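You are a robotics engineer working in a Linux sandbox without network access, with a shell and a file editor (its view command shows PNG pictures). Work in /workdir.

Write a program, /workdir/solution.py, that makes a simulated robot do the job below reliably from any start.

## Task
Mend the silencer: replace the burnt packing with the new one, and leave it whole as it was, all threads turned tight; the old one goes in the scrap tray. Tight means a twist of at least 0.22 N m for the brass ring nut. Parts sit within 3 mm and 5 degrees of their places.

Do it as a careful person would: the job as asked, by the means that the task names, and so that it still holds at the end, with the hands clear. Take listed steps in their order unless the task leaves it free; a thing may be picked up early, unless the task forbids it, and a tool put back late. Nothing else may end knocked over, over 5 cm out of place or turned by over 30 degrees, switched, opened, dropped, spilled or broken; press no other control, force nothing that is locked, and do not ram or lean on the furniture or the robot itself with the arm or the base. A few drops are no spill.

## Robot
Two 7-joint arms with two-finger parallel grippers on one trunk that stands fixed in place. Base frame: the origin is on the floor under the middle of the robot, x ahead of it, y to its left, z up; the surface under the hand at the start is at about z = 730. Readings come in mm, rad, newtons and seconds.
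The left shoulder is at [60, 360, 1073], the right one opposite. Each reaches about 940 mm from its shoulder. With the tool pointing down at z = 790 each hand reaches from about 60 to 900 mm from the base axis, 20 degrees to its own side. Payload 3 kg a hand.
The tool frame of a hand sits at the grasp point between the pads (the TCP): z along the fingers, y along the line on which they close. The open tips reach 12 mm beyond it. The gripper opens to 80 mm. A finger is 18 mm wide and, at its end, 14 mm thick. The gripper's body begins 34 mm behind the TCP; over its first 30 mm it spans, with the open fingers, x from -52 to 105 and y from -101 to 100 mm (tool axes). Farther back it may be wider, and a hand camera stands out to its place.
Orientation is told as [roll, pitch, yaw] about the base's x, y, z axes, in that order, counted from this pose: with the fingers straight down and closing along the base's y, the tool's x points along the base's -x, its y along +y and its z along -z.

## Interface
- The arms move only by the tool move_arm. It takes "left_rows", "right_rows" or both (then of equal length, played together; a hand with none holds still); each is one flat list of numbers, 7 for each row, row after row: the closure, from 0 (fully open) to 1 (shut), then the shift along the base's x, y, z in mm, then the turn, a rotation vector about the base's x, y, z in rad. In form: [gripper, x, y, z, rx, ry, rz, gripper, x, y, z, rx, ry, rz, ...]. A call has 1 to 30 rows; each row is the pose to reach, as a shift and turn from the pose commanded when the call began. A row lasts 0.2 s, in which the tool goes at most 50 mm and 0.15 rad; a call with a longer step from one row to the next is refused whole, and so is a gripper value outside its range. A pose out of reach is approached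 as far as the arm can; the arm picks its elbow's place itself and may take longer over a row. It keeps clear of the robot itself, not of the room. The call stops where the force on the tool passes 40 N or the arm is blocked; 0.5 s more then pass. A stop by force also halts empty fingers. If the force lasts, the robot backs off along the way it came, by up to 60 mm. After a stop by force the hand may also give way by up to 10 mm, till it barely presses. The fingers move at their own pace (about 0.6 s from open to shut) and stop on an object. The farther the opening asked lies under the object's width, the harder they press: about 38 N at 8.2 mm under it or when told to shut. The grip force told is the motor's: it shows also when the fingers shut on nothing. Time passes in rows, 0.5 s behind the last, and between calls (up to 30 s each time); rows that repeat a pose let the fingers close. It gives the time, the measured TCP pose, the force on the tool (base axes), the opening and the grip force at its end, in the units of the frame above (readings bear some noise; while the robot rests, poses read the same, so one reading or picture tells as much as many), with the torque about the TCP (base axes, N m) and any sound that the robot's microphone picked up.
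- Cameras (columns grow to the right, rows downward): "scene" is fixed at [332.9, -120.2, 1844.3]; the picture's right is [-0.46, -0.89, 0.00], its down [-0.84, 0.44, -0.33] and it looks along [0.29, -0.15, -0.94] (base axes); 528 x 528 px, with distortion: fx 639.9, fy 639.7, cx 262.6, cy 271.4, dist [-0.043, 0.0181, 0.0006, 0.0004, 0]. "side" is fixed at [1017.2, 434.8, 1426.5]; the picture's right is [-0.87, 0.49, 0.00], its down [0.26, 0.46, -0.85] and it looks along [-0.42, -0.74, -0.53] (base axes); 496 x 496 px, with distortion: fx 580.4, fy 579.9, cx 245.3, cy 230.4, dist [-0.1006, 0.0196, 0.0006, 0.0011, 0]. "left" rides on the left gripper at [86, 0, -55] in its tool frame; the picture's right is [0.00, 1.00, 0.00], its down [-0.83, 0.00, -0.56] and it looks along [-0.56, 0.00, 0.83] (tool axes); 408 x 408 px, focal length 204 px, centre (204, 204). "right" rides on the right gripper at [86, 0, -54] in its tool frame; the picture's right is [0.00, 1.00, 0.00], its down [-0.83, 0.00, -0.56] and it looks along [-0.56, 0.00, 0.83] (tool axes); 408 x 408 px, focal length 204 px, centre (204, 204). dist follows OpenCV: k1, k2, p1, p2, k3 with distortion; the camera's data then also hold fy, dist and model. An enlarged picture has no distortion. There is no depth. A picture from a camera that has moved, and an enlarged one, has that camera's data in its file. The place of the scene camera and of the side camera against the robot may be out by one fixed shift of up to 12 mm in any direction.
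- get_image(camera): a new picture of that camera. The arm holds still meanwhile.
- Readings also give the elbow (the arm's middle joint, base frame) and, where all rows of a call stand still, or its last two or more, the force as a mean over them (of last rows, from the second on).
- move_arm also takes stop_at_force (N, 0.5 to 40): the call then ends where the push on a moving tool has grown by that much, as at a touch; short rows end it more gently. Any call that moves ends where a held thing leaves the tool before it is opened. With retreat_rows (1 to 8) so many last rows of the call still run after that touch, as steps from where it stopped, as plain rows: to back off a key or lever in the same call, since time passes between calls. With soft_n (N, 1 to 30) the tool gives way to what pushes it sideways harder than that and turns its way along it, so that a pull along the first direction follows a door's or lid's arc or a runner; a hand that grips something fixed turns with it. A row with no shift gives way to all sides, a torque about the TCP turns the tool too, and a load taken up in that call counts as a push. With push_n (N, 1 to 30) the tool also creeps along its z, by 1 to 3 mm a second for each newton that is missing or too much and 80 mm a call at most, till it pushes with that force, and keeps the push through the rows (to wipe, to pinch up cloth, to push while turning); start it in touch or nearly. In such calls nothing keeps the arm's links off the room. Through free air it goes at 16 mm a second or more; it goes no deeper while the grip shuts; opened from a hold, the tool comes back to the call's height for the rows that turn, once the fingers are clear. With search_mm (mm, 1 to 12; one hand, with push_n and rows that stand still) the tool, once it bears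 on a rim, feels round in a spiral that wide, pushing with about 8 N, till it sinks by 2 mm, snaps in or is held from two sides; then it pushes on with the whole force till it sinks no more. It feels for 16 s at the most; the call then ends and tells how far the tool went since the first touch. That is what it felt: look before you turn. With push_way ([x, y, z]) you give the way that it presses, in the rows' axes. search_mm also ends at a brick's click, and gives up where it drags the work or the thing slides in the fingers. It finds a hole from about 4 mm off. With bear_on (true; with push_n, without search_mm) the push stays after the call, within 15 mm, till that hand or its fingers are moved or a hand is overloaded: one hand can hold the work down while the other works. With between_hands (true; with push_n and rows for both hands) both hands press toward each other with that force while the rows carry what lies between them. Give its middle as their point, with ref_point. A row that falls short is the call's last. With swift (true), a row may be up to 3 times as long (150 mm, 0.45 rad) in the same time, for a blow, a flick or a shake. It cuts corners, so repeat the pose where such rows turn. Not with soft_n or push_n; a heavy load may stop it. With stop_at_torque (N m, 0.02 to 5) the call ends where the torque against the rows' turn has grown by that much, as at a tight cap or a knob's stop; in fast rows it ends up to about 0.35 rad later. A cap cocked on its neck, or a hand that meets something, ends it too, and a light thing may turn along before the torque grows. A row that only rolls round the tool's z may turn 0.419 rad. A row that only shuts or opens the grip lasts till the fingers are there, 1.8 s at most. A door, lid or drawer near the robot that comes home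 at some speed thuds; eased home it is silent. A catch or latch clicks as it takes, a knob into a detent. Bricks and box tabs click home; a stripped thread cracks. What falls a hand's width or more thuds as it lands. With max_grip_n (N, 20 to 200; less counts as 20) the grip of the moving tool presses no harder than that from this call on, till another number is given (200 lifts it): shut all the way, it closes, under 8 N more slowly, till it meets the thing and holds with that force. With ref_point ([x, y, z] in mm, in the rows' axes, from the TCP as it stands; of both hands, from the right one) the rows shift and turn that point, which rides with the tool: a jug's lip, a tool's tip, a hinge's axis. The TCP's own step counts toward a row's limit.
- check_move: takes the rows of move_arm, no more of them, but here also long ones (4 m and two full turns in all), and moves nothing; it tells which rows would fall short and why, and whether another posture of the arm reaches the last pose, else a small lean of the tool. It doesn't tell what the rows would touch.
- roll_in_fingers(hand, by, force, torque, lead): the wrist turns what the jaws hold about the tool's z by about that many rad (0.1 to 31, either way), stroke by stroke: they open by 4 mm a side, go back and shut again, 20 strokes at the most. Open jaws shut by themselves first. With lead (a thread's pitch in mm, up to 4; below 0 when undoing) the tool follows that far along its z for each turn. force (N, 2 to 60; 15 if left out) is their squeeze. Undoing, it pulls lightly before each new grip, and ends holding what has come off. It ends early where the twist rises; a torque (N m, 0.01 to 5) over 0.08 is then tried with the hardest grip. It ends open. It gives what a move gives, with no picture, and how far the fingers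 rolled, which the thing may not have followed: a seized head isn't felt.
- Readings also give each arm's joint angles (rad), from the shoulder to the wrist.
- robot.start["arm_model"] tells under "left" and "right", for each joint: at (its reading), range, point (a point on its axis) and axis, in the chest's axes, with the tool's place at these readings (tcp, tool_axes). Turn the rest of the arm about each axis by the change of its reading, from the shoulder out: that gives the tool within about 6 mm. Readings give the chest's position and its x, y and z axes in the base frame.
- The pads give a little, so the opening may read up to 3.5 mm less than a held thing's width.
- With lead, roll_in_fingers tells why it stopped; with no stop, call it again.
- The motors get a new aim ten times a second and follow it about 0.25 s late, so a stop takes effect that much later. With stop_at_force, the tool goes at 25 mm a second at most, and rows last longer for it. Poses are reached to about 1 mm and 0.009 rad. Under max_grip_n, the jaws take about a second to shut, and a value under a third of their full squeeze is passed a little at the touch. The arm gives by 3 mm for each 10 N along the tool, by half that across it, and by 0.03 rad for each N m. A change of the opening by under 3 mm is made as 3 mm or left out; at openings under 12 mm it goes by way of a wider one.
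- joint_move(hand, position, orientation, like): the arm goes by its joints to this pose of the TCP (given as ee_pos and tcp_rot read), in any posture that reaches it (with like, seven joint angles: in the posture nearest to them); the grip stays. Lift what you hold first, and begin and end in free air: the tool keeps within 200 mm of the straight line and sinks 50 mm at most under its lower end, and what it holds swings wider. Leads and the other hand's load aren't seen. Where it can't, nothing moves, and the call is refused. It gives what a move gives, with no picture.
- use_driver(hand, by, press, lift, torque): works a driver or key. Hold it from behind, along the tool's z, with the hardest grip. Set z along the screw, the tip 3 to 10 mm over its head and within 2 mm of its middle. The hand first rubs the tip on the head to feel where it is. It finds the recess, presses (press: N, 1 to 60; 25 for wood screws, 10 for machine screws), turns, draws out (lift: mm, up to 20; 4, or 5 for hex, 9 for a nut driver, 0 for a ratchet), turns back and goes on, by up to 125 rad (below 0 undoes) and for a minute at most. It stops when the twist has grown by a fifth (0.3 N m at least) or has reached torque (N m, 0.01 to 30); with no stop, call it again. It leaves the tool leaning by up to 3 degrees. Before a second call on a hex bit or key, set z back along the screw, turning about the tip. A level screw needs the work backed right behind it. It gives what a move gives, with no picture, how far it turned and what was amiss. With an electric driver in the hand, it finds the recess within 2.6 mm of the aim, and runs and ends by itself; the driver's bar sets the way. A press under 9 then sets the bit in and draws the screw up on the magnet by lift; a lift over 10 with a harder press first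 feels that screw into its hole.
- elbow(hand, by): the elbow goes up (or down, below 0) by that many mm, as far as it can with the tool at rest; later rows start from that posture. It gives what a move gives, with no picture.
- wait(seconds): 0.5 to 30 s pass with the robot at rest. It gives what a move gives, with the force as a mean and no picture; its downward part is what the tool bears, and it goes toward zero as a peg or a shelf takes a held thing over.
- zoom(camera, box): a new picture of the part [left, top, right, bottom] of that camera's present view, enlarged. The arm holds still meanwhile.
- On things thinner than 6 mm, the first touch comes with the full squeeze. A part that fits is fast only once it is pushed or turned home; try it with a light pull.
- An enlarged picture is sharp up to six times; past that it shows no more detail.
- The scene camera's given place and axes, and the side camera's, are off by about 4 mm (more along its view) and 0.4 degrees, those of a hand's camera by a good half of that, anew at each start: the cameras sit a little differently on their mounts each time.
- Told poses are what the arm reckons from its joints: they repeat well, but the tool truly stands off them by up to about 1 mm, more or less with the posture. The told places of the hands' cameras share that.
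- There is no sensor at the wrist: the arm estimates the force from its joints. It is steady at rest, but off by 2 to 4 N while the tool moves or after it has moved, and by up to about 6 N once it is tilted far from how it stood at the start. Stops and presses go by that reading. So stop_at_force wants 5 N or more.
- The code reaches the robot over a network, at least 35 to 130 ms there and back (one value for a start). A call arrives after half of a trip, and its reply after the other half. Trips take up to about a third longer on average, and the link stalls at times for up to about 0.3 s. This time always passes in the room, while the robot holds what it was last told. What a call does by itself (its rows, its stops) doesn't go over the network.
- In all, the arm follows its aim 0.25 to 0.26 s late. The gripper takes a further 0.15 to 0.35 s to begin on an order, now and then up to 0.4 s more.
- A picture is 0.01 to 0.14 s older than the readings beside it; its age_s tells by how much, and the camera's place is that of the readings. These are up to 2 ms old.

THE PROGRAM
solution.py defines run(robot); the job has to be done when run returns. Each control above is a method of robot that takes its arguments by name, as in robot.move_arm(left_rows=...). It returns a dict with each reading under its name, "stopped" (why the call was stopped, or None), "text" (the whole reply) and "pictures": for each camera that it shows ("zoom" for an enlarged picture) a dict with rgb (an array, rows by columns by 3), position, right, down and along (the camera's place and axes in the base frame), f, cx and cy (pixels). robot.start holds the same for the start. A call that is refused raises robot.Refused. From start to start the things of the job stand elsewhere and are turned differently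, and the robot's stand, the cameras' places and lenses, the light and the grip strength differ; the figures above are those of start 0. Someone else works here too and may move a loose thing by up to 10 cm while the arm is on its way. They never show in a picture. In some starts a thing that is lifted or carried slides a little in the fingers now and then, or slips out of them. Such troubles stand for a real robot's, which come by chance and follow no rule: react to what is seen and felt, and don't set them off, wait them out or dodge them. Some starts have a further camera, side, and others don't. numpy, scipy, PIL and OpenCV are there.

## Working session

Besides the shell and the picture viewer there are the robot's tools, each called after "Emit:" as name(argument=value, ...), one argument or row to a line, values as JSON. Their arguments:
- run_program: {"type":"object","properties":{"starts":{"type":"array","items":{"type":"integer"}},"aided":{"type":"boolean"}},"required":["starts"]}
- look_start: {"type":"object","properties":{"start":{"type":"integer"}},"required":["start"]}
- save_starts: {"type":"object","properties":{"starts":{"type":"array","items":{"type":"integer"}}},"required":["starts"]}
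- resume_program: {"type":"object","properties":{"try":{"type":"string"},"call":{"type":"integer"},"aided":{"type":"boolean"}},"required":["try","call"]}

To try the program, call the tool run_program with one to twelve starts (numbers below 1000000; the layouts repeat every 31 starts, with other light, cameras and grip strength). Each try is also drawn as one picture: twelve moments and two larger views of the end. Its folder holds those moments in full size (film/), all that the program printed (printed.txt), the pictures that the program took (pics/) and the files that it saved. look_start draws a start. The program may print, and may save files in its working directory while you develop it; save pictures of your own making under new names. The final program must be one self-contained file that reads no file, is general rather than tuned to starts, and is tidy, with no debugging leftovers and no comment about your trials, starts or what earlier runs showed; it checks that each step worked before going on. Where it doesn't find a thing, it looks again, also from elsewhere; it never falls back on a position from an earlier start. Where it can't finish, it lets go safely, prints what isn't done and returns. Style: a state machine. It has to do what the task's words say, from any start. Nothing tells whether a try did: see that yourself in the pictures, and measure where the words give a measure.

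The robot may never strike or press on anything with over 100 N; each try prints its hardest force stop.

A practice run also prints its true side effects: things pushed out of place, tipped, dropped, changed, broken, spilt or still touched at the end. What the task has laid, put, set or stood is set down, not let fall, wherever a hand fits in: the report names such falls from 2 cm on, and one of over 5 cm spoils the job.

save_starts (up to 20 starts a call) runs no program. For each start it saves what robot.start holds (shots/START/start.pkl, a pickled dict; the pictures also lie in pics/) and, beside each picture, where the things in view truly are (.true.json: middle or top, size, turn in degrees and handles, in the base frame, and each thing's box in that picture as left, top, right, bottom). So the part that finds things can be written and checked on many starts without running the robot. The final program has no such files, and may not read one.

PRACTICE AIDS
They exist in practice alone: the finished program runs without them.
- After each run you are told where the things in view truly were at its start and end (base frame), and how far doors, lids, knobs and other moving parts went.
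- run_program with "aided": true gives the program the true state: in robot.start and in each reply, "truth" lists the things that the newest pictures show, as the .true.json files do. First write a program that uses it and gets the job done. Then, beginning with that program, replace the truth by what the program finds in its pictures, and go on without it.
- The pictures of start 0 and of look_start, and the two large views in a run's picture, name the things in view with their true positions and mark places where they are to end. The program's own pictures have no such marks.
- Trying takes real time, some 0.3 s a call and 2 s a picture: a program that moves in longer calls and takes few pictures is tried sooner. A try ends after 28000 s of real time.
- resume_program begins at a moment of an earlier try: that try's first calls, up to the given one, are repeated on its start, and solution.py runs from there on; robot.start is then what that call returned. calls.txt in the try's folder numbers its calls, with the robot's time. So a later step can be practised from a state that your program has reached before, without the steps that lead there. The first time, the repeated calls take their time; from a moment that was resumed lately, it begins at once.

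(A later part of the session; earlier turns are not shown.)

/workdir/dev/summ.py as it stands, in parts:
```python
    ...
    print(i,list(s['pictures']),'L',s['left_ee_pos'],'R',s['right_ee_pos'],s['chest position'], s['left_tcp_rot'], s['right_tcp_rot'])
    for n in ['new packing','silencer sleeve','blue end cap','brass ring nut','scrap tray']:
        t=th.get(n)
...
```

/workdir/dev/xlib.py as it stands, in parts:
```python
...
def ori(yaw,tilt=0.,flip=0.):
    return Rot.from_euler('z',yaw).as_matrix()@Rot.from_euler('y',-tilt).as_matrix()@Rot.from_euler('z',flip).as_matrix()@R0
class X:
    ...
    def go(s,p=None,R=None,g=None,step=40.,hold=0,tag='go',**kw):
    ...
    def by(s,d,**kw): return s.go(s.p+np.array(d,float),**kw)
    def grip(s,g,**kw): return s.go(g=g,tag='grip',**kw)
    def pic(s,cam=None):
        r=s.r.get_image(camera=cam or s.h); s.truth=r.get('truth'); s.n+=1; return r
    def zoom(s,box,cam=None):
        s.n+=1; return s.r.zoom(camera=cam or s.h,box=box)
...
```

```bash
cd /workdir; d=$(ls -d runs/* | tail -1); grep -v "stop  \[\] \[\]" $d/printed.txt | sed -e 's/burnt packing[^|]*//; s/silencer //g' | cut -c1-300 | head -22
```

```text
       new packing [760.0, -255.0, 831.0] t0 [775.0, 887.0] | sleeve [760.0, -256.0, 962.0] t0 [897.0, 1027.0] | brass ring nut [600.0, -330.0, 737.0] t0 [730.0, 744.0] | 
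12 go t 305.4 [760.5, -254.9, 894.8] [0.003, -0.351, -0.005] F [0.3, 0.6, -0.3] T [-0.22, -0.07, -0.06] w 56.4 29.2 stop stopped in row 28 (right hand): the force on the tool change [] []
       new packing [760.0, -255.0, 831.0] t0 [775.0, 887.0] | sleeve [760.0, -255.0, 832.0] t0 [767.0, 897.0] | brass ring nut [600.0, -330.0, 737.0] t0 [730.0, 744.0] | 
       new packing [760.0, -255.0, 831.0] t0 [775.0, 887.0] | sleeve [760.0, -255.0, 832.0] t0 [767.0, 897.0] | brass ring nut [600.0, -330.0, 737.0] t0 [730.0, 744.0] | 
       new packing [760.0, -255.0, 831.0] t0 [775.0, 887.0] | sleeve [760.0, -255.0, 832.0] t0 [767.0, 897.0] | blue end cap [761.0, -254.0, 946.0] t0 [934.0, 957.0] | brass ring nut [600.0, -330.0, 737.0] t0 [730.0, 744.0] | 
30 go t 325.7 [759.7, -255.1, 910.3] [0.0, 0.003, 0.005] F [1.1, 1.8, -0.3] T [-0.26, 0.08, 0.16] w 55.9 28.5 stop stopped in row 18 (right hand): the force on the tool change [] []
       new packing [760.0, -255.0, 831.0] t0 [775.0, 887.0] | sleeve [760.0, -255.0, 832.0] t0 [767.0, 897.0] | blue end cap [760.0, -255.0, 900.0] t0 [889.0, 911.0] | brass ring nut [600.0, -330.0, 737.0] t0 [730.0, 744.0] | 
       new packing [760.0, -255.0, 831.0] t0 [775.0, 887.0] | sleeve [760.0, -255.0, 832.0] t0 [767.0, 897.0] | blue end cap [760.0, -255.0, 900.0] t0 [889.0, 911.0] | brass ring nut [600.0, -330.0, 737.0] t0 [730.0, 744.0] | 
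       new packing [760.0, -255.0, 831.0] t0 [775.0, 887.0] | sleeve [760.0, -255.0, 832.0] t0 [767.0, 897.0] | blue end cap [760.0, -255.0, 900.0] t0 [889.0, 911.0] | brass ring nut [760.0, -255.0, 943.0] t1 [935.0, 950.0] | 
48 go t 344.6 [759.9, -255.1, 931.5] [0.003, -0.004, -0.003] F [0.8, 0.2, -0.3] T [-0.17, -0.01, 0.07] w 34.9 29.6 stop stopped in row 13 (right hand): the force on the tool change [] []
       new packing [760.0, -255.0, 831.0] t0 [775.0, 887.0] | sleeve [760.0, -255.0, 832.0] t0 [767.0, 897.0] | blue end cap [760.0, -255.0, 900.0] t0 [889.0, 911.0] | brass ring nut [760.0, -255.0, 924.0] t0 [917.0, 931.0] | 
50 roll t 410.4 [760.3, -254.8, 927.2] [0.009, -0.012, -1.754] F [0.6, 0.4, 0.0] T [-0.17, 0.02, -0.01] w 53.6 0.1 stop  ['fingers rolled: 17.453', 'strokes: 7'] []
None
       new packing [760.0, -255.0, 831.0] t0 [775.0, 887.0] | sleeve [760.0, -255.0, 832.0] t0 [767.0, 897.0] | blue end cap [760.0, -255.0, 900.0] t0 [889.0, 911.0] | brass ring nut [760.0, -255.0, 920.0] t0 [913.0, 927.0] | 
52 roll t 476.5 [760.4, -255.1, 925.3] [0.0, -0.016, -1.878] F [0.9, -1.3, 0.1] T [0.06, 0.06, 0.01] w 53.6 0.0 stop  ['fingers rolled: 10.769', 'strokes: 7'] []
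None
       new packing [760.0, -255.0, 831.0] t0 [775.0, 887.0] | sleeve [760.0, -255.0, 832.0] t0 [767.0, 897.0] | blue end cap [760.0, -255.0, 900.0] t0 [889.0, 911.0] | brass ring nut [760.0, -255.0, 918.0] t0 [911.0, 925.0] | 
54 roll t 502.9 [760.8, -255.1, 926.0] [-0.002, 0.009, 0.178] F [0.6, 0.9, 0.1] T [-0.12, 0.14, -0.02] w 53.6 0.0 stop the twist at the wrist rose to the torque asked for ['fingers rolled: 1.1', 'strokes: 3'] []
the twist at the wrist rose to the torque asked for
       new packing [760.0, -255.0, 831.0] t0 [775.0, 887.0] | sleeve [760.0, -255.0, 832.0] t0 [767.0, 897.0] | blue end cap [760.0, -255.0, 900.0] t0 [889.0, 911.0] | brass ring nut [760.0, -255.0, 918.0] t0 [911.0, 925.0] | 
       new packing [760.0, -255.0, 831.0] t0 [775.0, 887.0] | sleeve [760.0, -255.0, 832.0] t0 [767.0, 897.0] | blue end cap [760.0, -255.0, 900.0] t0 [889.0, 911.0] | brass ring nut [760.0, -255.0, 918.0] t0 [911.0, 925.0] | 
```

```bash
cd /workdir; cat > dev/e6.py <<'E'
def run(robot):
    tr={t['name']:t for t in robot.start['truth'] if 'centre' in t}
    top=[t for t in robot.start['truth'] if 'top' in t and t['name']=='scrap tray'][0]
    c=np.array(tr['brass ring nut']['centre'])*[1,1,0]
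    hand='right' if c[1]<0 else 'left'; sg=1 if hand=='left' else -1
    x=X(robot,hand); o=X(robot,'left' if hand=='right' else 'right')
    S=np.array([60,360*sg,0.]); LOG=[]; K={}
    import io,contextlib
    out=open('log.txt','w')
    on=x.note
    def note(r,tag,full=False):
        with contextlib.redirect_stdout(out): on(r,tag)
        upd(r); rel(tag)
        if r['stopped'] and 'as much as was asked' not in r['stopped']: print(x.n,tag,'STOP',r['stopped'][:150])
        for l in r['text'].split('\n'):
            if 'out of reach' in l or 'sound' in l or 'hear' in l: print(x.n,tag,l[:150])
        return r
    x.note=note
    held=[None]
    def upd(r):
        for t in r.get('truth') or []:
            if 'centre' in t:
                old=K.get(t['name'])
                if old and t['name']!=held[0] and 'bulb' not in t['name'] and 'orange' not in t['name'] and np.linalg.norm(np.array(old['centre'])-t['centre'])>4: print(x.n,'  MOVED',t['name'],old['centre'],'->',t['centre'],'tilt',t['tilt'],'tcp',x.p)
                K[t['name']]=t
    lastrel=[None]
    def rel(tag):
        if held[0] and held[0] in K:
            t=K[held[0]]; d=x.R.T@(np.array(t['centre'])-x.p)
            out.write(f"      rel {held[0]} {d.round(1)} tilt {t['tilt']}\n")
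            if lastrel[0] is not None and (np.linalg.norm(d-lastrel[0][0])>2.5 or abs(t['tilt']-lastrel[0][1])>2): print(x.n,'  SLID',held[0],lastrel[0][0].round(1),'->',d.round(1),'tilt',t['tilt'],'at',t['centre'],'tcp',x.p,'w',x.last[hand+'_width'])
            lastrel[0]=(d,t['tilt'])
    def snap(tag,box=None,cam=None):
        r=x.pic(cam) if box is None else x.zoom(box,cam)
        x.truth=r['truth']; upd(r); rel(tag)
        p=list(r['pictures'].values())[0]
        LOG.append(dict(tag=tag,pic=p,truth=r['truth'],p=x.p,R=x.R,w=x.last[hand+'_width'],hand=hand))
        pickle.dump(LOG,open('shots.pkl','wb'))
    upd(robot.start)
    def az(p): return math.atan2(p[1]-S[1],p[0]-S[0])
    def at(p,z): return np.array([p[0],p[1],z])
    def hold(n): held[0]=n; lastrel[0]=None; rel('')
    def lost(): return x.last[hand+'_width']<20
    with contextlib.redirect_stdout(out): o.go([330,-200*sg,1180])
    b=math.radians(tr['silencer sleeve']['yaw']+90); back=np.array([math.cos(b),math.sin(b),0]); right=np.array([math.sin(b),-math.cos(b),0])
    spots={'brass ring nut':c+right*110-back*210,'blue end cap':c+right*185-back*210,'silencer sleeve':c+right*160-back*70}
    V=ori(az(c)); T=ori(az(c),0.35)
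    x.go(at(c,1100),V); snap('survey'); x.go(at(c,965),V); snap('stack',[124,154,284,314])
    x.go(at(c,925),V,g=0.3,step=15); x.go(at(c,925),V)
    held[0]='brass ring nut'
    for i in range(4):
        r=x.note(robot.roll_in_fingers(hand=hand,by=-30,force=20,lead=-1.5),'roll'); lastrel[0]=None
        if r[hand+'_width']<40: break
    x.g=1
    def carry(name,q,z,R,zhigh):
        hold(name); snap('held0 '+name)
        x.go(at(x.p,x.p[2]+20),step=10,max_grip_n=30); x.go(at(x.p,zhigh),step=25); snap('held1 '+name)
        if lost(): return False
        x.go(at(q,zhigh),R); x.go(at(q,z),R); x.go(at(q,z),R); snap('held2 '+name,[104,110,304,340] if 'cap' in name or 'nut' in name else None)
        return not lost()
    def drop(n=30,step=3):
        x.by([0,0,-n],step=step,stop_at_force=6); snap('down'); x.grip(0.); x.by([0,0,50]); snap('left'); print(x.n,'put',held[0],K[held[0]]['centre'],K[held[0]]['tilt']); held[0]=None
    def pick(name,dz,R,zhigh=970):
        x.go(at(x.p,max(zhigh,x.p[2])),g=0); x.go(at(K[name]['centre'],zhigh),R); snap('above '+name)
        for i in range(3):
            q=K[name]['centre']; z=K[name]['foot_top_z'][1]+dz
            x.go(at(q,z+50),R); snap('near '+name,[104,124,304,324])
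            if np.linalg.norm(np.array(q)-K[name]['centre'])<3: break
        x.go(at(q,z),R,step=10); x.go(at(q,z),R); x.grip(1,max_grip_n=30)
    def fail(n):
        robot.wait(seconds=2); x.by([0,0,40]); snap('lost'); snap('lost',cam='scene'); print('LOST',n,K[n])
    for name,dz,R,zh in(('brass ring nut',None,V,970),('blue end cap',-1,V,980),('silencer sleeve',-2,T,1075),('burnt packing',5.5,V,1065)):
        q=spots.get(name,top['top'])
        if dz is not None: pick(name,dz,R)
        z=x.p[2]-K[name]['foot_top_z'][0]+750
        if not carry(name,q,z,ori(az(q),0.35 if R is T else 0),zh): return fail(name)
        drop()
    p=np.array(K['new packing']['centre'])*[1,1,0]
    best=None
    for tilt in(0.1,0.25,0.4):
      for da in np.arange(-1.2,1.21,0.1):
        R=ori(az(p)+da,tilt); pts=(np.array([at(c,z) for z in range(780,930,10)])-at(p,836))@R
        def bd(lo,hi): return np.linalg.norm(np.maximum(0,np.maximum(np.array(lo)-pts,pts-np.array(hi))),axis=1).min()
        cl=min(bd([-32,-101,-300],[32,101,-34]),bd([-52,-25,-300],[105,25,-34]),bd([-10,-60,-34],[10,60,12]))-11
        w=at(p,836)-R[:,2]*207+ori(az(p)+da*0,tilt)[:,0]*88-at(S,1073)
        sc=min(cl,25)-abs(da)*10-max(0,np.linalg.norm(w)-680)
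        if best is None or sc>best[0]: best=(sc,da,tilt,cl,np.linalg.norm(w))
    print('pack grasp',np.round(best,2))
    Q=ori(az(p)+best[1],best[2])
    pick('new packing',-6,Q)
    x.go(at(x.p,900),Q); 
    if not carry('new packing',c,1045,ori(az(c),best[2]),1060): return fail('new packing')
    drop(160,6)
    for name,dz,tl,zh,z,n in(('silencer sleeve',-2,.35,1075,1030,140),('blue end cap',-1,0,980,955,55),('brass ring nut',0,0,970,950,30)):
        pick(name,dz,ori(az(K[name]['centre']),tl))
        if not carry(name,c,z,ori(az(c),tl),zh): return fail(name)
        drop(n,5)
    print('done',{k:(v['centre'],v['tilt']) for k,v in K.items() if any(s in k for s in('packing','sleeve','cap','nut'))})
E
cat dev/xlib.py dev/e6.py > solution.py
```

```text
(no output)
```

Emit:
run_program(
  starts=[1,2,9,16,17,27],
  aided=true,
)

```text
start 1: the program ran to its end; ended at 308 s after 170 calls; force stops 1, the hardest at 40 N; side effects: none; picture: runs/010_start1/film.png
truly, at the start (base frame, mm): new packing middle [814.0, -415.0, 786.0], turned 57.0 degrees; silencer sleeve middle [760.0, -305.0, 832.0], turned -90.0 degrees; blue end cap middle [760.0, -305.0, 900.0], turned -90.0 degrees; brass ring nut middle [760.0, -305.0, 918.0], turned -90.0 degrees; scrap tray top [618.0, -185.0, 734.0], turned -86.0 degrees
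truly, at the end (base frame, mm): new packing middle [760.0, -305.0, 831.0], turned 72.0 degrees; silencer sleeve middle [760.0, -305.0, 832.0], turned -91.0 degrees; blue end cap middle [759.0, -305.0, 900.0], turned -90.0 degrees; brass ring nut middle [760.0, -305.0, 924.0], turned -101.0 degrees; burnt packing middle [618.0, -185.0, 790.0], turned -78.0 degrees; scrap tray top [618.0, -185.0, 734.0], turned -86.0 degrees; silencer leaflet middle [978.0, -400.0, 863.0], turned -92.0 degrees; scrap tray middle [618.0, -185.0, 747.0], turned -86.0 degrees; wide red lens middle [695.0, -50.0, 757.0], turned -90.0 degrees; small orange bulb middle [580.0, -13.0, 754.0], turned -90.0 degrees; red reflector button middle [660.0, 43.0, 737.0], turned -90.0 degrees; black lamp housing middle [785.0, 65.0, 744.0], turned -90.0 degrees; small orange bulb middle [580.0, 35.0, 754.0], turned -90.0 degrees
8 roll STOP it has come off its thread and is still held
20   SLID brass ring nut [0.1 0.9 7.3] -> [ 0.1  0.8 56.9] tilt 0 at [550.0, -414.0, 737.0] tcp [ 549.9 -414.6  793.9] w 79.9
21 put brass ring nut [550.0, -414.0, 737.0] 0
41   SLID blue end cap [ 0.1 -0.2  9.5] -> [-0.2 -0.7 58.7] tilt 0 at [550.0, -490.0, 741.0] tcp [ 549.9 -489.3  799.7] w 79.9
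42 put blue end cap [550.0, -490.0, 741.0] 0
62   SLID silencer sleeve [21.3 -0.2 58.9] -> [ 38.1   0.5 106.5] tilt 0 at [690.0, -465.0, 795.0] tcp [ 689.6 -465.2  908.1] w 79.7
63 put silencer sleeve [690.0, -465.0, 795.0] 0
83   SLID burnt packing [ 0.3  0.5 61.8] -> [ -0.3   1.2 111. ] tilt 0 at [618.0, -185.0, 790.0] tcp [ 618.  -185.9  901. ] w 79.9
84 put burnt packing [618.0, -185.0, 790.0] 0
pack grasp [ 2.3000e+01 -2.0000e-01  1.0000e-01  2.9850e+01  6.4942e+02]
93   MOVED new packing [814.0, -415.0, 786.0] -> [814.0, -416.0, 850.0] tilt 0 tcp [ 813.5 -415.6  899.7]
102 go STOP stopped in row 27 (right hand): the force on the tool passed its limit at 40 N (the readings are from after the stop); the commanded pose is now the m
104   SLID new packing [ 4.7  0.2 49. ] -> [ 6.9  0.2 60.8] tilt 0 at [760.0, -305.0, 831.0] tcp [ 760.7 -305.6  892.2] w 79.7
105   SLID new packing [ 6.9  0.2 60.8] -> [ 11.4  -0.5 110.1] tilt 0 at [760.0, -305.0, 831.0] tcp [ 760.  -305.3  941.7] w 79.7
106 put new packing [760.0, -305.0, 831.0] 0
126   SLID silencer sleeve [21.2  0.3 60. ] -> [ 38.1   0.2 107.1] tilt 0 at [760.0, -305.0, 832.0] tcp [ 759.5 -305.2  945.7] w 79.7
127 put silencer sleeve [760.0, -305.0, 832.0] 0
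147   SLID blue end cap [ 1.1  0.6 10.2] -> [ 0.7 -0.2 60.1] tilt 0 at [759.0, -305.0, 900.0] tcp [ 759.8 -305.2  960.1] w 79.9
148 put blue end cap [759.0, -305.0, 900.0] 0
168   SLID brass ring nut [0.5 0.2 6.9] -> [ 0.1  0.4 56.6] tilt 0 at [760.0, -305.0, 924.0] tcp [ 760.2 -305.4  980.6] w 79.7
169 put brass ring nut [760.0, -305.0, 924.0] 0
done {'new packing': ([760.0, -305.0, 831.0], 0), 'silencer sleeve': ([760.0, -305.0, 832.0], 0), 'blue end cap': ([759.0, -305.0, 900.0], 0), 'brass ring nut': ([760.0, -305.0, 924.0], 0), 'burnt packing': ([618.0, -185.0, 790.0], 0)}

start 2: the program ran to its end; ended at 386 s after 125 calls; force stops 1, the hardest at 40 N; side effects: none; picture: runs/010_start2/film.png
truly, at the start (base frame, mm): new packing middle [755.0, 174.0, 786.0], turned -2.0 degrees; silencer sleeve middle [788.0, 286.0, 832.0], turned -45.0 degrees; blue end cap middle [788.0, 286.0, 900.0], turned -45.0 degrees; brass ring nut middle [788.0, 286.0, 918.0], turned -45.0 degrees; scrap tray top [608.0, 244.0, 734.0], turned -44.0 degrees; wide red lens middle [562.0, 421.0, 757.0], turned -45.0 degrees
truly, at the end (base frame, mm): new packing middle [788.0, 287.0, 831.0], turned -22.0 degrees; silencer sleeve middle [851.0, 123.0, 795.0], turned -58.0 degrees; blue end cap middle [771.0, 7.0, 741.0], turned -62.0 degrees; brass ring nut middle [718.0, 59.0, 737.0], turned 142.0 degrees; burnt packing middle [608.0, 245.0, 790.0], turned -51.0 degrees; scrap tray top [608.0, 244.0, 734.0], turned -44.0 degrees; silencer leaflet middle [1037.0, 367.0, 863.0], turned -43.0 degrees; scrap tray middle [608.0, 244.0, 747.0], turned -44.0 degrees; door middle [471.0, -541.0, 999.0], turned to 0.1 degrees (shut 0.0, open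 100.0); wide red lens middle [562.0, 421.0, 757.0], turned -45.0 degrees
truly, parts that move: door turns from 0 (shut) to 100 (open) degrees: 0.1 at the start, 0.1 to 0.1 on the way, 0.1 at the end
10 roll STOP it has come off its thread and is still held
16   MOVED new packing [755.0, 174.0, 786.0] -> [760.0, 191.0, 786.0] tilt 0 tcp [717.3  59.6 768.2]
22   SLID brass ring nut [-1.  -0.3 11. ] -> [-1.  -0.4 60.8] tilt 0 at [718.0, 59.0, 737.0] tcp [717.3  59.8 797.8] w 79.8
23 put brass ring nut [718.0, 59.0, 737.0] 0
43   SLID blue end cap [-0.1 -0.1 10. ] -> [-0.6 -0.2 59.8] tilt 0 at [771.0, 7.0, 741.0] tcp [770.5   7.4 800.8] w 79.8
44 put blue end cap [771.0, 7.0, 741.0] 0
64   SLID silencer sleeve [21.7  0.4 58.6] -> [ 38.3   0.8 105.7] tilt 0 at [852.0, 124.0, 795.0] tcp [851.8 123.7 907.4] w 79.8
65 put silencer sleeve [852.0, 124.0, 795.0] 0
85   SLID burnt packing [ 0.2  0.3 61.4] -> [  0.7   0.4 111.3] tilt 0 at [608.0, 245.0, 790.0] tcp [608.  244.3 901.3] w 80.1
86 put burnt packing [608.0, 245.0, 790.0] 0
pack grasp [1.951e+01 5.000e-01 4.000e-01 2.451e+01 5.753e+02]
95   MOVED new packing [760.0, 191.0, 786.0] -> [759.0, 191.0, 850.0] tilt 0 tcp [759.5 190.8 899.5]
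104 go STOP stopped in row 27 (left hand): the force on the tool passed its limit at 40 N (the readings are from after the stop); the commanded pose is now the me
106   SLID new packing [19.3  0.3 46.5] -> [23.6  0.2 56.4] tilt 0 at [788.0, 287.0, 831.0] tcp [787.5 286.6 892.1] w 80.1
107   SLID new packing [23.6  0.2 56.4] -> [ 42.5   0.9 101.6] tilt 0 at [788.0, 287.0, 831.0] tcp [787.4 285.9 941.1] w 80.1
108 put new packing [788.0, 287.0, 831.0] 0
118   SLID silencer sleeve [21.7 -0.2 59.5] -> [28.9 -1.6 78.5] tilt 0 at [851.0, 123.0, 795.0] tcp [851.9 124.4 878.6] w 46.9
118 go STOP stopped in row 2 (left hand): the held thing left the tool; the commanded pose is now the measured one
119   SLID silencer sleeve [28.9 -1.6 78.5] -> [32.1 -1.8 89.2] tilt 0 at [851.0, 123.0, 795.0] tcp [851.6 124.7 889.8] w 0.0
119 go STOP stopped in row 1 (left hand): the held thing left the tool; the commanded pose is now the measured one
121   SLID silencer sleeve [32.1 -1.8 89.2] -> [ 45.9  -1.6 127. ] tilt 0 at [851.0, 123.0, 795.0] tcp [851.4 124.5 930. ] w 0.0
LOST silencer sleeve {'name': 'silencer sleeve', 'centre': [851.0, 123.0, 795.0], 'size': [57.0, 57.0, 130.0], 'yaw': -58.0, 'tilt': 0, 'foot_top_z': [730.0, 860.0]}

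start 9: the program ran to its end; ended at 202 s after 22 calls; force stops 0; side effects: none; picture: runs/010_start9/film.png
truly, at the start (base frame, mm): new packing middle [880.0, 170.0, 786.0], turned 67.0 degrees; silencer sleeve middle [824.0, 251.0, 832.0], turned -45.0 degrees; blue end cap middle [824.0, 251.0, 900.0], turned -45.0 degrees; brass ring nut middle [824.0, 251.0, 918.0], turned -45.0 degrees; scrap tray top [664.0, 208.0, 734.0], turned -62.0 degrees; large white bulb middle [422.0, 398.0, 757.0], turned -45.0 degrees; round orange lens middle [428.0, 569.0, 754.0], turned -45.0 degrees; small orange bulb middle [456.0, 364.0, 754.0], turned -45.0 degrees; round orange lens middle [357.0, 499.0, 754.0], turned -45.0 degrees; wide red lens middle [598.0, 385.0, 757.0], turned -45.0 degrees
truly, at the end (base frame, mm): new packing middle [880.0, 170.0, 786.0], turned 67.0 degrees; silencer sleeve middle [824.0, 251.0, 832.0], turned -45.0 degrees; blue end cap middle [824.0, 251.0, 900.0], turned -45.0 degrees; brass ring nut middle [769.0, -5.0, 737.0], turned -121.0 degrees; scrap tray top [664.0, 208.0, 734.0], turned -62.0 degrees; scrap tray middle [664.0, 208.0, 747.0], turned -62.0 degrees; silencer leaflet middle [1078.0, 259.0, 863.0], turned -36.0 degrees; wide red lens middle [598.0, 385.0, 757.0], turned -45.0 degrees; small orange bulb middle [490.0, 330.0, 754.0], turned -45.0 degrees
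9 roll STOP it has come off its thread and is still held
14   SLID brass ring nut [-1.4  0.7  8.7] -> [ -38.8 -126.8  231.7] tilt 180 at [769.0, -5.0, 737.0] tcp [784.4 125.4 969.5] w 0.6
14 go STOP stopped in row 4 (left hand): the held thing left the tool; the commanded pose is now the measured one
14 go heard: thud
15   SLID brass ring nut [ -38.8 -126.8  231.7] -> [-27.6 -20.   29.1] tilt 180 at [769.0, -5.0, 737.0] tcp [752.9  25.  766.1] w 0.6
18   SLID brass ring nut [-26.1 -19.6  29.6] -> [-26.4 -20.2  70.3] tilt 180 at [769.0, -5.0, 737.0] tcp [753.9  24.6 807.3] w 0.6
LOST brass ring nut {'name': 'brass ring nut', 'centre': [769.0, -5.0, 737.0], 'size': [36.0, 36.0, 14.0], 'yaw': -121.0, 'tilt': 180, 'foot_top_z': [730.0, 744.0]}

start 16: the program ran to its end; ended at 295 s after 170 calls; force stops 0; side effects: none; picture: runs/010_start16/film.png
truly, at the start (base frame, mm): new packing middle [890.0, -168.0, 786.0], turned -176.0 degrees; silencer sleeve middle [760.0, -255.0, 832.0], turned -90.0 degrees; blue end cap middle [760.0, -255.0, 900.0], turned -90.0 degrees; brass ring nut middle [760.0, -255.0, 918.0], turned -90.0 degrees; scrap tray top [648.0, -153.0, 734.0], turned -89.0 degrees; small orange bulb middle [580.0, 37.0, 754.0], turned -90.0 degrees; small orange bulb middle [580.0, 85.0, 754.0], turned -90.0 degrees; large white bulb middle [580.0, 133.0, 757.0], turned -90.0 degrees; bulb rack middle [580.0, 85.0, 737.0], turned -90.0 degrees; wide red lens middle [695.0, 0.0, 757.0], turned -90.0 degrees; red reflector button middle [660.0, 93.0, 737.0], turned -90.0 degrees; round orange lens middle [605.0, 250.0, 754.0], turned -90.0 degrees; chrome reflector bowl middle [670.0, 165.0, 741.0], turned -90.0 degrees
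truly, at the end (base frame, mm): new packing middle [760.0, -256.0, 831.0], turned -175.0 degrees; silencer sleeve middle [760.0, -255.0, 832.0], turned -90.0 degrees; blue end cap middle [760.0, -256.0, 900.0], turned -91.0 degrees; brass ring nut middle [760.0, -255.0, 924.0], turned 84.0 degrees; burnt packing middle [648.0, -154.0, 790.0], turned -79.0 degrees; scrap tray top [648.0, -153.0, 734.0], turned -89.0 degrees; scrap tray middle [648.0, -153.0, 747.0], turned -89.0 degrees; silencer leaflet middle [961.0, -444.0, 863.0], turned -101.0 degrees; wide red lens middle [695.0, 0.0, 757.0], turned -90.0 degrees; small orange bulb middle [580.0, 37.0, 754.0], turned -90.0 degrees; red reflector button middle [660.0, 93.0, 737.0], turned -90.0 degrees; black lamp housing middle [785.0, 115.0, 744.0], turned -90.0 degrees
8 roll STOP it has come off its thread and is still held
13   SLID brass ring nut [-0.2  1.8 12.1] -> [-0.1 -1.2 11.9] tilt 0 at [550.0, -366.0, 958.0] tcp [ 549.9 -364.8  969.9] w 34.6
20   SLID brass ring nut [-0.3 -1.  12.1] -> [-0.7 -0.6 61.7] tilt 0 at [551.0, -366.0, 737.0] tcp [ 550.3 -365.1  798.7] w 79.4
21 put brass ring nut [551.0, -366.0, 737.0] 0
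41   SLID blue end cap [ 0.5 -0.7 10.1] -> [ 0.4 -0.8 60.3] tilt 0 at [549.0, -441.0, 741.0] tcp [ 549.7 -440.4  801.3] w 79.9
42 put blue end cap [549.0, -441.0, 741.0] 0
62   SLID silencer sleeve [22.6 -0.7 58.5] -> [ 38.7  -0.3 105.2] tilt 0 at [689.0, -416.0, 795.0] tcp [ 689.8 -415.2  907.1] w 79.9
63 put silencer sleeve [689.0, -416.0, 795.0] 0
83   SLID burnt packing [-0.3 -1.5 61.6] -> [ -0.4  -1.  112.1] tilt 0 at [648.0, -154.0, 790.0] tcp [ 647.  -152.9  902.1] w 79.7
84 put burnt packing [648.0, -154.0, 790.0] 0
pack grasp [ 8.6100e+00 -1.0000e-01  4.0000e-01  3.3790e+01  6.9539e+02]
93   MOVED new packing [890.0, -170.0, 786.0] -> [889.0, -170.0, 850.0] tilt 0 tcp [ 889.4 -168.8  899.7]
104   SLID new packing [19.4 -1.7 46.5] -> [23.4 -1.8 55.8] tilt 0 at [760.0, -256.0, 831.0] tcp [ 759.5 -254.4  891.5] w 79.7
105   SLID new packing [23.4 -1.8 55.8] -> [ 42.8  -0.9 101.7] tilt 0 at [760.0, -256.0, 831.0] tcp [ 759.6 -255.4  941.3] w 79.7
106 put new packing [760.0, -256.0, 831.0] 0
126   SLID silencer sleeve [21.7  0.5 59. ] -> [3.800e+01 1.000e-01 1.055e+02] tilt 0 at [760.0, -255.0, 832.0] tcp [ 759.7 -255.4  944.1] w 79.9
127 put silencer sleeve [760.0, -255.0, 832.0] 0
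147   SLID blue end cap [-0.  -0.5  9.2] -> [-0.  -0.9 59.1] tilt 0 at [760.0, -256.0, 900.0] tcp [ 759.8 -255.4  959.1] w 79.7
148 put blue end cap [760.0, -256.0, 900.0] 0
167   SLID brass ring nut [ 0.5 -1.2  5.9] -> [-0.   0.4 13.7] tilt 0 at [760.0, -255.0, 924.0] tcp [ 760.1 -255.5  937.7] w 79.7
168   SLID brass ring nut [-0.   0.4 13.7] -> [ 0.1 -0.3 64.2] tilt 0 at [760.0, -255.0, 924.0] tcp [ 760.2 -255.1  988.2] w 79.7
169 put brass ring nut [760.0, -255.0, 924.0] 0
done {'new packing': ([760.0, -256.0, 831.0], 0), 'silencer sleeve': ([760.0, -255.0, 832.0], 0), 'blue end cap': ([760.0, -256.0, 900.0], 0), 'brass ring nut': ([760.0, -255.0, 924.0], 0), 'burnt packing': ([648.0, -154.0, 790.0], 0)}

start 17: the program ran to its end; ended at 306 s after 170 calls; force stops 1, the hardest at 40 N; side effects: none; picture: runs/010_start17/film.png
truly, at the start (base frame, mm): new packing middle [683.0, -263.0, 786.0], turned 120.0 degrees; silencer sleeve middle [760.0, -255.0, 832.0], turned -90.0 degrees; blue end cap middle [760.0, -255.0, 900.0], turned -90.0 degrees; brass ring nut middle [760.0, -255.0, 918.0], turned -90.0 degrees; scrap tray top [667.0, -139.0, 734.0], turned -91.0 degrees; small orange bulb middle [580.0, 37.0, 754.0], turned -90.0 degrees; small orange bulb middle [580.0, 85.0, 754.0], turned -90.0 degrees; large white bulb middle [580.0, 133.0, 757.0], turned -90.0 degrees; bulb rack middle [580.0, 85.0, 737.0], turned -90.0 degrees; wide red lens middle [695.0, 0.0, 757.0], turned -90.0 degrees; red reflector button middle [660.0, 93.0, 737.0], turned -90.0 degrees; scrap tray middle [667.0, -139.0, 747.0], turned -91.0 degrees; chrome reflector bowl middle [670.0, 165.0, 741.0], turned -90.0 degrees; round orange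 lens middle [605.0, 250.0, 754.0], turned -90.0 degrees
truly, at the end (base frame, mm): new packing middle [760.0, -255.0, 831.0], turned 119.0 degrees; silencer sleeve middle [760.0, -255.0, 832.0], turned -90.0 degrees; blue end cap middle [760.0, -255.0, 900.0], turned -90.0 degrees; brass ring nut middle [760.0, -255.0, 924.0], turned -97.0 degrees; burnt packing middle [667.0, -139.0, 790.0], turned -79.0 degrees; scrap tray top [667.0, -139.0, 734.0], turned -91.0 degrees; scrap tray middle [667.0, -139.0, 747.0], turned -91.0 degrees; silencer leaflet middle [990.0, -411.0, 863.0], turned -100.0 degrees; wide red lens middle [695.0, 0.0, 757.0], turned -90.0 degrees; small orange bulb middle [580.0, 37.0, 754.0], turned -90.0 degrees; red reflector button middle [660.0, 93.0, 737.0], turned -90.0 degrees; black lamp housing middle [785.0, 115.0, 744.0], turned -90.0 degrees; small orange bulb middle [580.0, 85.0, 754.0], turned -90.0 degrees
8 roll STOP it has come off its thread and is still held
20   SLID brass ring nut [-1.1 -0.1  9.3] -> [-1.3 -0.6 59. ] tilt 0 at [551.0, -365.0, 737.0] tcp [ 549.8 -364.4  796. ] w 79.9
21 put brass ring nut [551.0, -365.0, 737.0] 0
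41   SLID blue end cap [-1.2 -0.1 10.8] -> [-1.8  0.7 60.6] tilt 0 at [552.0, -440.0, 741.0] tcp [ 550.1 -440.3  801.6] w 79.9
42 put blue end cap [552.0, -440.0, 741.0] 0
62   SLID silencer sleeve [22.3 -0.  59.7] -> [ 39.   -0.5 106.4] tilt 0 at [689.0, -416.0, 795.0] tcp [ 689.5 -415.5  908.3] w 79.9
63 put silencer sleeve [689.0, -416.0, 795.0] 0
83   SLID burnt packing [-0.4 -0.3 61.2] -> [ -0.5  -0.2 110.5] tilt 0 at [667.0, -139.0, 790.0] tcp [ 666.8 -138.7  900.5] w 79.7
84 put burnt packing [667.0, -139.0, 790.0] 0
pack grasp [2.5000e+01 0.0000e+00 4.0000e-01 3.1730e+01 4.7572e+02]
93   MOVED new packing [683.0, -263.0, 786.0] -> [683.0, -262.0, 850.0] tilt 1 tcp [ 682.9 -262.8  899.6]
102 go STOP stopped in row 27 (right hand): the force on the tool passed its limit at 40 N (the readings are from after the stop); the commanded pose is now the m
104   SLID new packing [19.5  0.1 46.2] -> [23.8  0.1 56.4] tilt 0 at [760.0, -255.0, 831.0] tcp [ 760.2 -255.   892.2] w 79.7
105   SLID new packing [23.8  0.1 56.4] -> [ 42.4   1.1 102.9] tilt 0 at [760.0, -255.0, 831.0] tcp [ 759.6 -256.   942.3] w 79.7
106 put new packing [760.0, -255.0, 831.0] 0
126   SLID silencer sleeve [21.2 -0.  58.7] -> [ 37.9   0.3 105.3] tilt 0 at [760.0, -255.0, 832.0] tcp [ 759.8 -255.   943.9] w 79.9
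127 put silencer sleeve [760.0, -255.0, 832.0] 0
147   SLID blue end cap [ 0.4 -0.5 10. ] -> [ 0.  -0.1 59.3] tilt 0 at [760.0, -255.0, 900.0] tcp [ 760.  -254.9  959.3] w 79.9
148 put blue end cap [760.0, -255.0, 900.0] 0
168   SLID brass ring nut [ 0.5 -0.   7.6] -> [ 0.4  0.  57.8] tilt 0 at [760.0, -255.0, 924.0] tcp [ 760.2 -255.   981.8] w 79.9
169 put brass ring nut [760.0, -255.0, 924.0] 0
done {'new packing': ([760.0, -255.0, 831.0], 0), 'silencer sleeve': ([760.0, -255.0, 832.0], 0), 'blue end cap': ([760.0, -255.0, 900.0], 0), 'brass ring nut': ([760.0, -255.0, 924.0], 0), 'burnt packing': ([667.0, -139.0, 790.0], 0)}

start 27: the program ran to its end; ended at 180 s after 42 calls; force stops 0; side effects: none; picture: runs/010_start27/film.png
truly, at the start (base frame, mm): new packing middle [850.0, -319.0, 786.0], turned 9.0 degrees; silencer sleeve middle [760.0, -305.0, 832.0], turned -90.0 degrees; blue end cap middle [760.0, -305.0, 900.0], turned -90.0 degrees; brass ring nut middle [760.0, -305.0, 918.0], turned -90.0 degrees; scrap tray top [632.0, -184.0, 734.0], turned -100.0 degrees
truly, at the end (base frame, mm): new packing middle [850.0, -319.0, 786.0], turned 9.0 degrees; silencer sleeve middle [760.0, -305.0, 832.0], turned -90.0 degrees; blue end cap middle [624.0, -424.0, 741.0], turned -113.0 degrees; brass ring nut middle [551.0, -415.0, 737.0], turned -104.0 degrees; burnt packing middle [760.0, -305.0, 831.0], turned -90.0 degrees; scrap tray top [632.0, -184.0, 734.0], turned -100.0 degrees; scrap tray middle [632.0, -184.0, 747.0], turned -100.0 degrees; silencer leaflet middle [1001.0, -424.0, 863.0], turned -89.0 degrees
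8 roll STOP it has come off its thread and is still held
20   SLID brass ring nut [-0.4  0.3  7.8] -> [-0.6  0.3 57.1] tilt 0 at [551.0, -415.0, 737.0] tcp [ 550.4 -415.4  794.1] w 80.0
21 put brass ring nut [551.0, -415.0, 737.0] 0
34   SLID blue end cap [-0.2  0.1  9.5] -> [-32.3  43.6 239.1] tilt 0 at [624.0, -424.0, 741.0] tcp [ 584.9 -459.7  980.4] w 0.0
34 go STOP stopped in row 6 (right hand): the held thing left the tool; the commanded pose is now the measured one
34 go heard: thud
35   SLID blue end cap [-32.3  43.6 239.1] -> [-54.   82.3  29.6] tilt 0 at [624.0, -424.0, 741.0] tcp [ 550.7 -489.6  770.7] w 0.0
38   SLID blue end cap [-54.7  83.2  29.2] -> [-55.3  82.7  69.7] tilt 0 at [624.0, -424.0, 741.0] tcp [ 549.3 -489.7  810.7] w 0.0
LOST blue end cap {'name': 'blue end cap', 'centre': [624.0, -424.0, 741.0], 'size': [57.0, 57.0, 22.0], 'yaw': -113.0, 'tilt': 0, 'foot_top_z': [730.0, 752.0]}
```

```bash
cd /workdir; ls runs/010_start2; f(){ cut -c1-190 | sed -e 's/\[\] \[\]//; s/ T \[[^]]*\]//'; }; grep -A22 "^113 " runs/010_start2/log.txt | f | head -14; echo; grep -A16 "^9 " runs/010_start9/log.txt | f;  echo; grep -A16 "^28 " runs/010_start27/log.txt | f; echo; grep -h roll runs/010_start*/log.txt | f
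```

```text
calls.txt
film
film.png
log.txt
pics
printed.txt
shots.pkl
solution.py


28 go t 168.4 [760.0, -305.2, 909.7] [-0.001, -0.002, 0.085] F [2.1, 0.8, 0.1] w 80.0 0.1 stop  
29 grip t 170.1 [760.1, -305.1, 909.7] [0.005, 0.002, 0.085] F [1.9, 0.7, 0.0] w 56.4 29.9 stop  
      rel blue end cap [0.1 0.1 9.7] tilt 0
      rel blue end cap [0.1 0.1 9.7] tilt 0
31 go t 171.1 [760.0, -305.1, 930.3] [0.005, 0.002, 0.085] F [1.8, 1.5, -1.0] w 56.4 30.1 stop  
      rel blue end cap [-0.   0.1  9.3] tilt 0
32 go t 172.1 [759.8, -305.2, 979.5] [0.005, 0.002, 0.085] F [2.3, 1.4, -0.8] w 56.4 29.6 stop  
      rel blue end cap [-0.2  0.1  9.5] tilt 0
      rel blue end cap [-0.2  0.1  9.5] tilt 0
34 go t 174.0 [584.9, -459.7, 980.4] [-0.003, 0.005, -0.203] F [3.0, 1.2, -0.4] w 0.0 20.8 stop stopped in row 6 (right hand): the held thing left the tool; ['heard: th
      rel blue end cap [-32.3  43.6 239.1] tilt 0
35 go t 175.7 [550.7, -489.6, 770.7] [-0.003, -0.002, -0.259] F [2.3, 1.8, 0.9] w 0.0 20.6 stop  
      rel blue end cap [-54.   82.3  29.6] tilt 0
36 go t 176.5 [549.8, -490.3, 770.5] [-0.005, -0.002, -0.259] F [2.3, 1.1, 0.3] w 0.0 21.3 stop  
      rel blue end cap [-54.7  83.2  29.2] tilt 0
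      rel blue end cap [-54.7  83.2  29.2] tilt 0
38 go t 180.0 [549.3, -489.7, 810.7] [0.0, 0.0, -0.26] F [2.7, -0.6, 0.3] w 0.0 21.3 stop  

7 roll t 79.3 [760.4, -304.8, 928.6] [0.0, -0.002, -2.541] F [-1.6, -0.9, -1.9] w 54.5 0.1 stop  ['fingers rolled: -16.232', 'strokes: 6'] []
8 roll t 141.4 [759.7, -304.6, 936.2] [0.012, 0.0, -2.54] F [1.1, -2.4, -4.0] w 34.6 17.6 stop it has come off its thread and is still held ['fingers rolled: -12.566', 
7 roll t 77.1 [759.5, -253.9, 932.4] [-0.002, 0.002, -2.464] F [1.4, 0.1, -0.2] w 54.7 0.0 stop  ['fingers rolled: -16.232', 'strokes: 6'] []
8 roll t 123.7 [758.9, -254.2, 941.1] [-0.005, -0.002, -2.463] F [1.0, 0.7, -1.7] w 34.6 17.4 stop it has come off its thread and is still held ['fingers rolled: -9.425',
7 roll t 78.9 [759.5, -255.1, 931.0] [-0.004, 0.012, -2.466] F [-2.3, -0.8, 0.2] w 53.5 0.1 stop  ['fingers rolled: -16.232', 'strokes: 6'] []
8 roll t 140.4 [759.1, -255.3, 938.6] [-0.012, 0.015, -2.465] F [-0.5, 1.8, -1.5] w 34.6 20.7 stop it has come off its thread and is still held ['fingers rolled: -12.566
7 roll t 83.2 [788.4, 286.8, 928.6] [0.009, 0.01, 1.824] F [0.6, -0.5, -0.9] w 53.5 0.2 stop  ['fingers rolled: -14.504', 'strokes: 7'] []
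8 roll t 146.6 [788.6, 285.4, 932.2] [-0.009, 0.016, 1.836] F [0.8, -1.3, 0.8] w 53.5 0.0 stop  ['fingers rolled: -12.566', 'strokes: 5'] []
9 roll t 229.8 [788.4, 286.7, 933.8] [0.016, -0.011, -2.262] F [0.7, 0.4, 1.4] w 53.2 0.1 stop  ['fingers rolled: -5.358', 'strokes: 8'] []
10 roll t 271.7 [787.9, 285.9, 940.2] [-0.005, 0.028, 1.749] F [0.6, 0.4, -2.5] w 34.6 16.3 stop it has come off its thread and is still held ['fingers rolled: -7.191', 
7 roll t 84.4 [759.7, -305.5, 930.2] [-0.004, 0.007, -2.541] F [1.2, 1.3, -1.9] w 54.4 0.1 stop  ['fingers rolled: -16.249', 'strokes: 7'] []
8 roll t 146.0 [759.2, -305.5, 937.0] [0.0, 0.002, -2.54] F [1.1, 0.3, -0.5] w 35.2 17.8 stop it has come off its thread and is still held ['fingers rolled: -12.566', 
```

```bash
cd /workdir; f(){ cut -c1-170 | sed -e 's/\[\] \[\]//; s/ T \[[^]]*\]//'; }; grep -A12 "^115 " runs/010_start2/log.txt | f ; grep -B6 -A3 "left the" runs/010_start2/log.txt | f | head -14; echo; grep -B12 -A1 "left the" runs/010_start9/log.txt | f; python3 - <<'E'
import pickle,cv2,numpy as np
ims=[]
for s,tags in ((2,['held0 silencer sleeve','lost']),(9,['held1 brass ring nut','lost']),(27,['lost'])):
    L=pickle.load(open(f'runs/010_start{s}/shots.pkl','rb'))
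    for t in tags:
        c=[l for l in L if l['tag']==t]
        for l in (c[-2:] if t=='lost' else c[-1:]): ims.append(cv2.resize(l['pic']['rgb'][:,:,::-1],(400,400)))
cv2.imwrite('dev/t.png',np.vstack([np.hstack(ims[:4]),np.hstack(ims[4:8])]))
E
```

```text
115 go t 378.8 [852.2, 124.1, 858.3] [0.0, -0.347, -0.292] F [-0.3, -0.2, 1.6] w 80.1 0.0 stop  
116 grip t 380.5 [852.2, 124.1, 858.3] [0.0, -0.347, -0.292] F [-0.4, -0.3, 1.7] w 56.7 29.6 stop  
      rel silencer sleeve [21.7 -0.2 59.5] tilt 0
      rel silencer sleeve [21.7 -0.2 59.5] tilt 0
118 go t 381.9 [851.9, 124.4, 878.6] [0.0, -0.347, -0.292] F [0.5, -0.5, -1.1] w 46.9 0.1 stop stopped in row 2 (left hand): the held thing left the
      rel silencer sleeve [28.9 -1.6 78.5] tilt 0
119 go t 382.6 [851.6, 124.7, 889.8] [0.0, -0.345, -0.292] F [0.5, 0.5, -0.9] w 0.0 21.8 stop stopped in row 1 (left hand): the held thing left the 
      rel silencer sleeve [32.1 -1.8 89.2] tilt 0
      rel silencer sleeve [32.1 -1.8 89.2] tilt 0
121 go t 386.2 [851.4, 124.5, 930.0] [0.0, -0.347, -0.292] F [-0.5, -0.5, -0.1] w 0.0 22.1 stop  
      rel silencer sleeve [ 45.9  -1.6 127. ] tilt 0
      rel silencer sleeve [ 45.9  -1.6 127. ] tilt 0
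      rel silencer sleeve [ 45.9  -1.6 127. ] tilt 0
112 go t 376.4 [852.1, 123.6, 907.5] [0.0, -0.356, -0.292] F [1.6, 0.3, -0.1] w 80.1 0.2 stop  
114 go t 378.1 [852.2, 124.0, 857.9] [0.0, -0.347, -0.292] F [-0.4, -0.3, 1.6] w 80.1 0.1 stop  
115 go t 378.8 [852.2, 124.1, 858.3] [0.0, -0.347, -0.292] F [-0.3, -0.2, 1.6] w 80.1 0.0 stop  
116 grip t 380.5 [852.2, 124.1, 858.3] [0.0, -0.347, -0.292] F [-0.4, -0.3, 1.7] w 56.7 29.6 stop  
      rel silencer sleeve [21.7 -0.2 59.5] tilt 0
      rel silencer sleeve [21.7 -0.2 59.5] tilt 0
118 go t 381.9 [851.9, 124.4, 878.6] [0.0, -0.347, -0.292] F [0.5, -0.5, -1.1] w 46.9 0.1 stop stopped in row 2 (left hand): the held thing left the
      rel silencer sleeve [28.9 -1.6 78.5] tilt 0
119 go t 382.6 [851.6, 124.7, 889.8] [0.0, -0.345, -0.292] F [0.5, 0.5, -0.9] w 0.0 21.8 stop stopped in row 1 (left hand): the held thing left the 
      rel silencer sleeve [32.1 -1.8 89.2] tilt 0
      rel silencer sleeve [32.1 -1.8 89.2] tilt 0
121 go t 386.2 [851.4, 124.5, 930.0] [0.0, -0.347, -0.292] F [-0.5, -0.5, -0.1] w 0.0 22.1 stop  
```

View /workdir/dev/t.png

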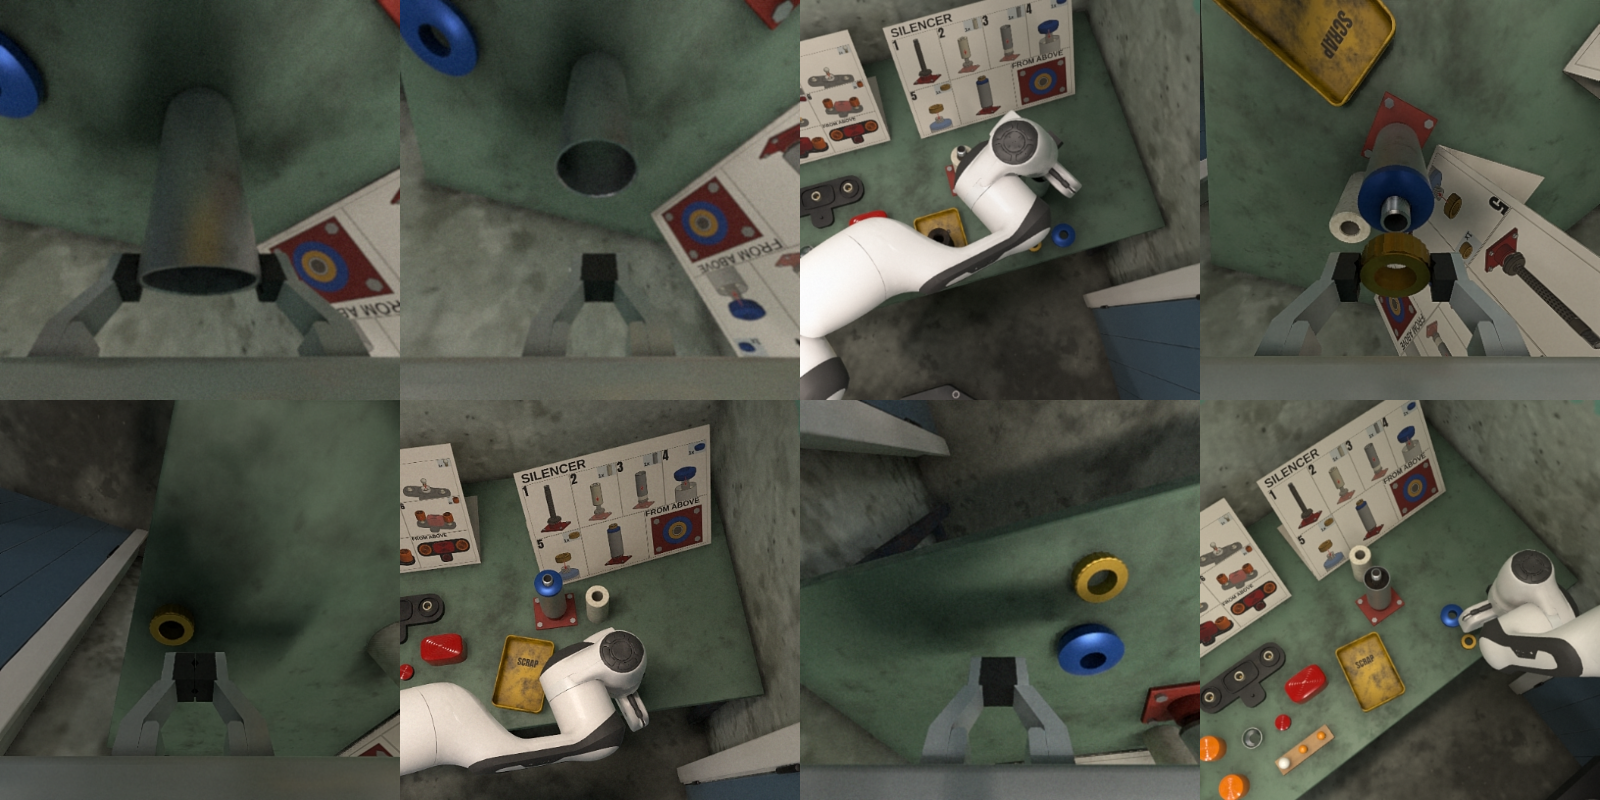

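```bash
cd /workdir; tail -14 runs/009_start0/calls.txt | tr '\n' ';'; cat > dev/e7.py <<'E'
def run(robot):
    x=X(robot,'right'); x.g=0.3
    c=np.array([760,-255,0.])
    def yaw():
        return [t['yaw'] for t in x.truth if 'nut' in t['name']],[t['centre'][2] for t in x.truth if 'nut' in t['name']]
    import io,contextlib
    def q(f,*a,**k):
        with contextlib.redirect_stdout(io.StringIO()): return f(*a,**k)
    def st(tag,r): print(tag,'rot',r['right_tcp_rot'][2],'Tz',r['right_wrist_torque'][2],'w',r['right_width'],r['right_finger_force'],yaw(),r['stopped'],[l for l in r['text'].split('\n') if 'heard' in l])
    q(x.go,c+[0,0,960],ori(1.5),g=0.3); q(x.go,c+[0,0,924.5],ori(1.5),step=10); q(x.go,c+[0,0,924.5],ori(1.5)); x.pic()
    # empty baseline
    for k in range(3): st('empty',q(x.go,None,ori(1.5-0.05*(k+1)),hold=2))
    st('grip',q(x.grip,1,max_grip_n=200))
    for k in range(14):
        r=x.note(robot.move_arm(right_rows=[1,0,0,0,0,0,-0.03,1,0,0,0,0,0,-0.06]+[1,0,0,0,0,0,-0.06]*2),'') if 0 else robot.move_arm(right_rows=[1,0,0,0,0,0,-0.03,1,0,0,0,0,0,-0.06]+[1,0,0,0,0,0,-0.06]*2)
        x.truth=r['truth']; x.last=r; st('turn',r)
    st('open',q(x.grip,0.3))
    print([k for k in r.keys() if k.startswith('right')])
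E
cat dev/xlib.py dev/e7.py > solution.py
```

```text
164 340.3 s move_arm;165 341.2 s move_arm;166 341.3 s get_image;167 344.6 s move_arm;168 344.6 s get_image;169 410.4 s roll_in_fingers;170 410.6 s get_image;171 476.5 s roll_in_fingers;172 476.6 s get_image;173 502.9 s roll_in_fingers;174 503.0 s get_image;175 504.0 s move_arm;176 505.0 s move_arm;177 505.1 s get_image;
```

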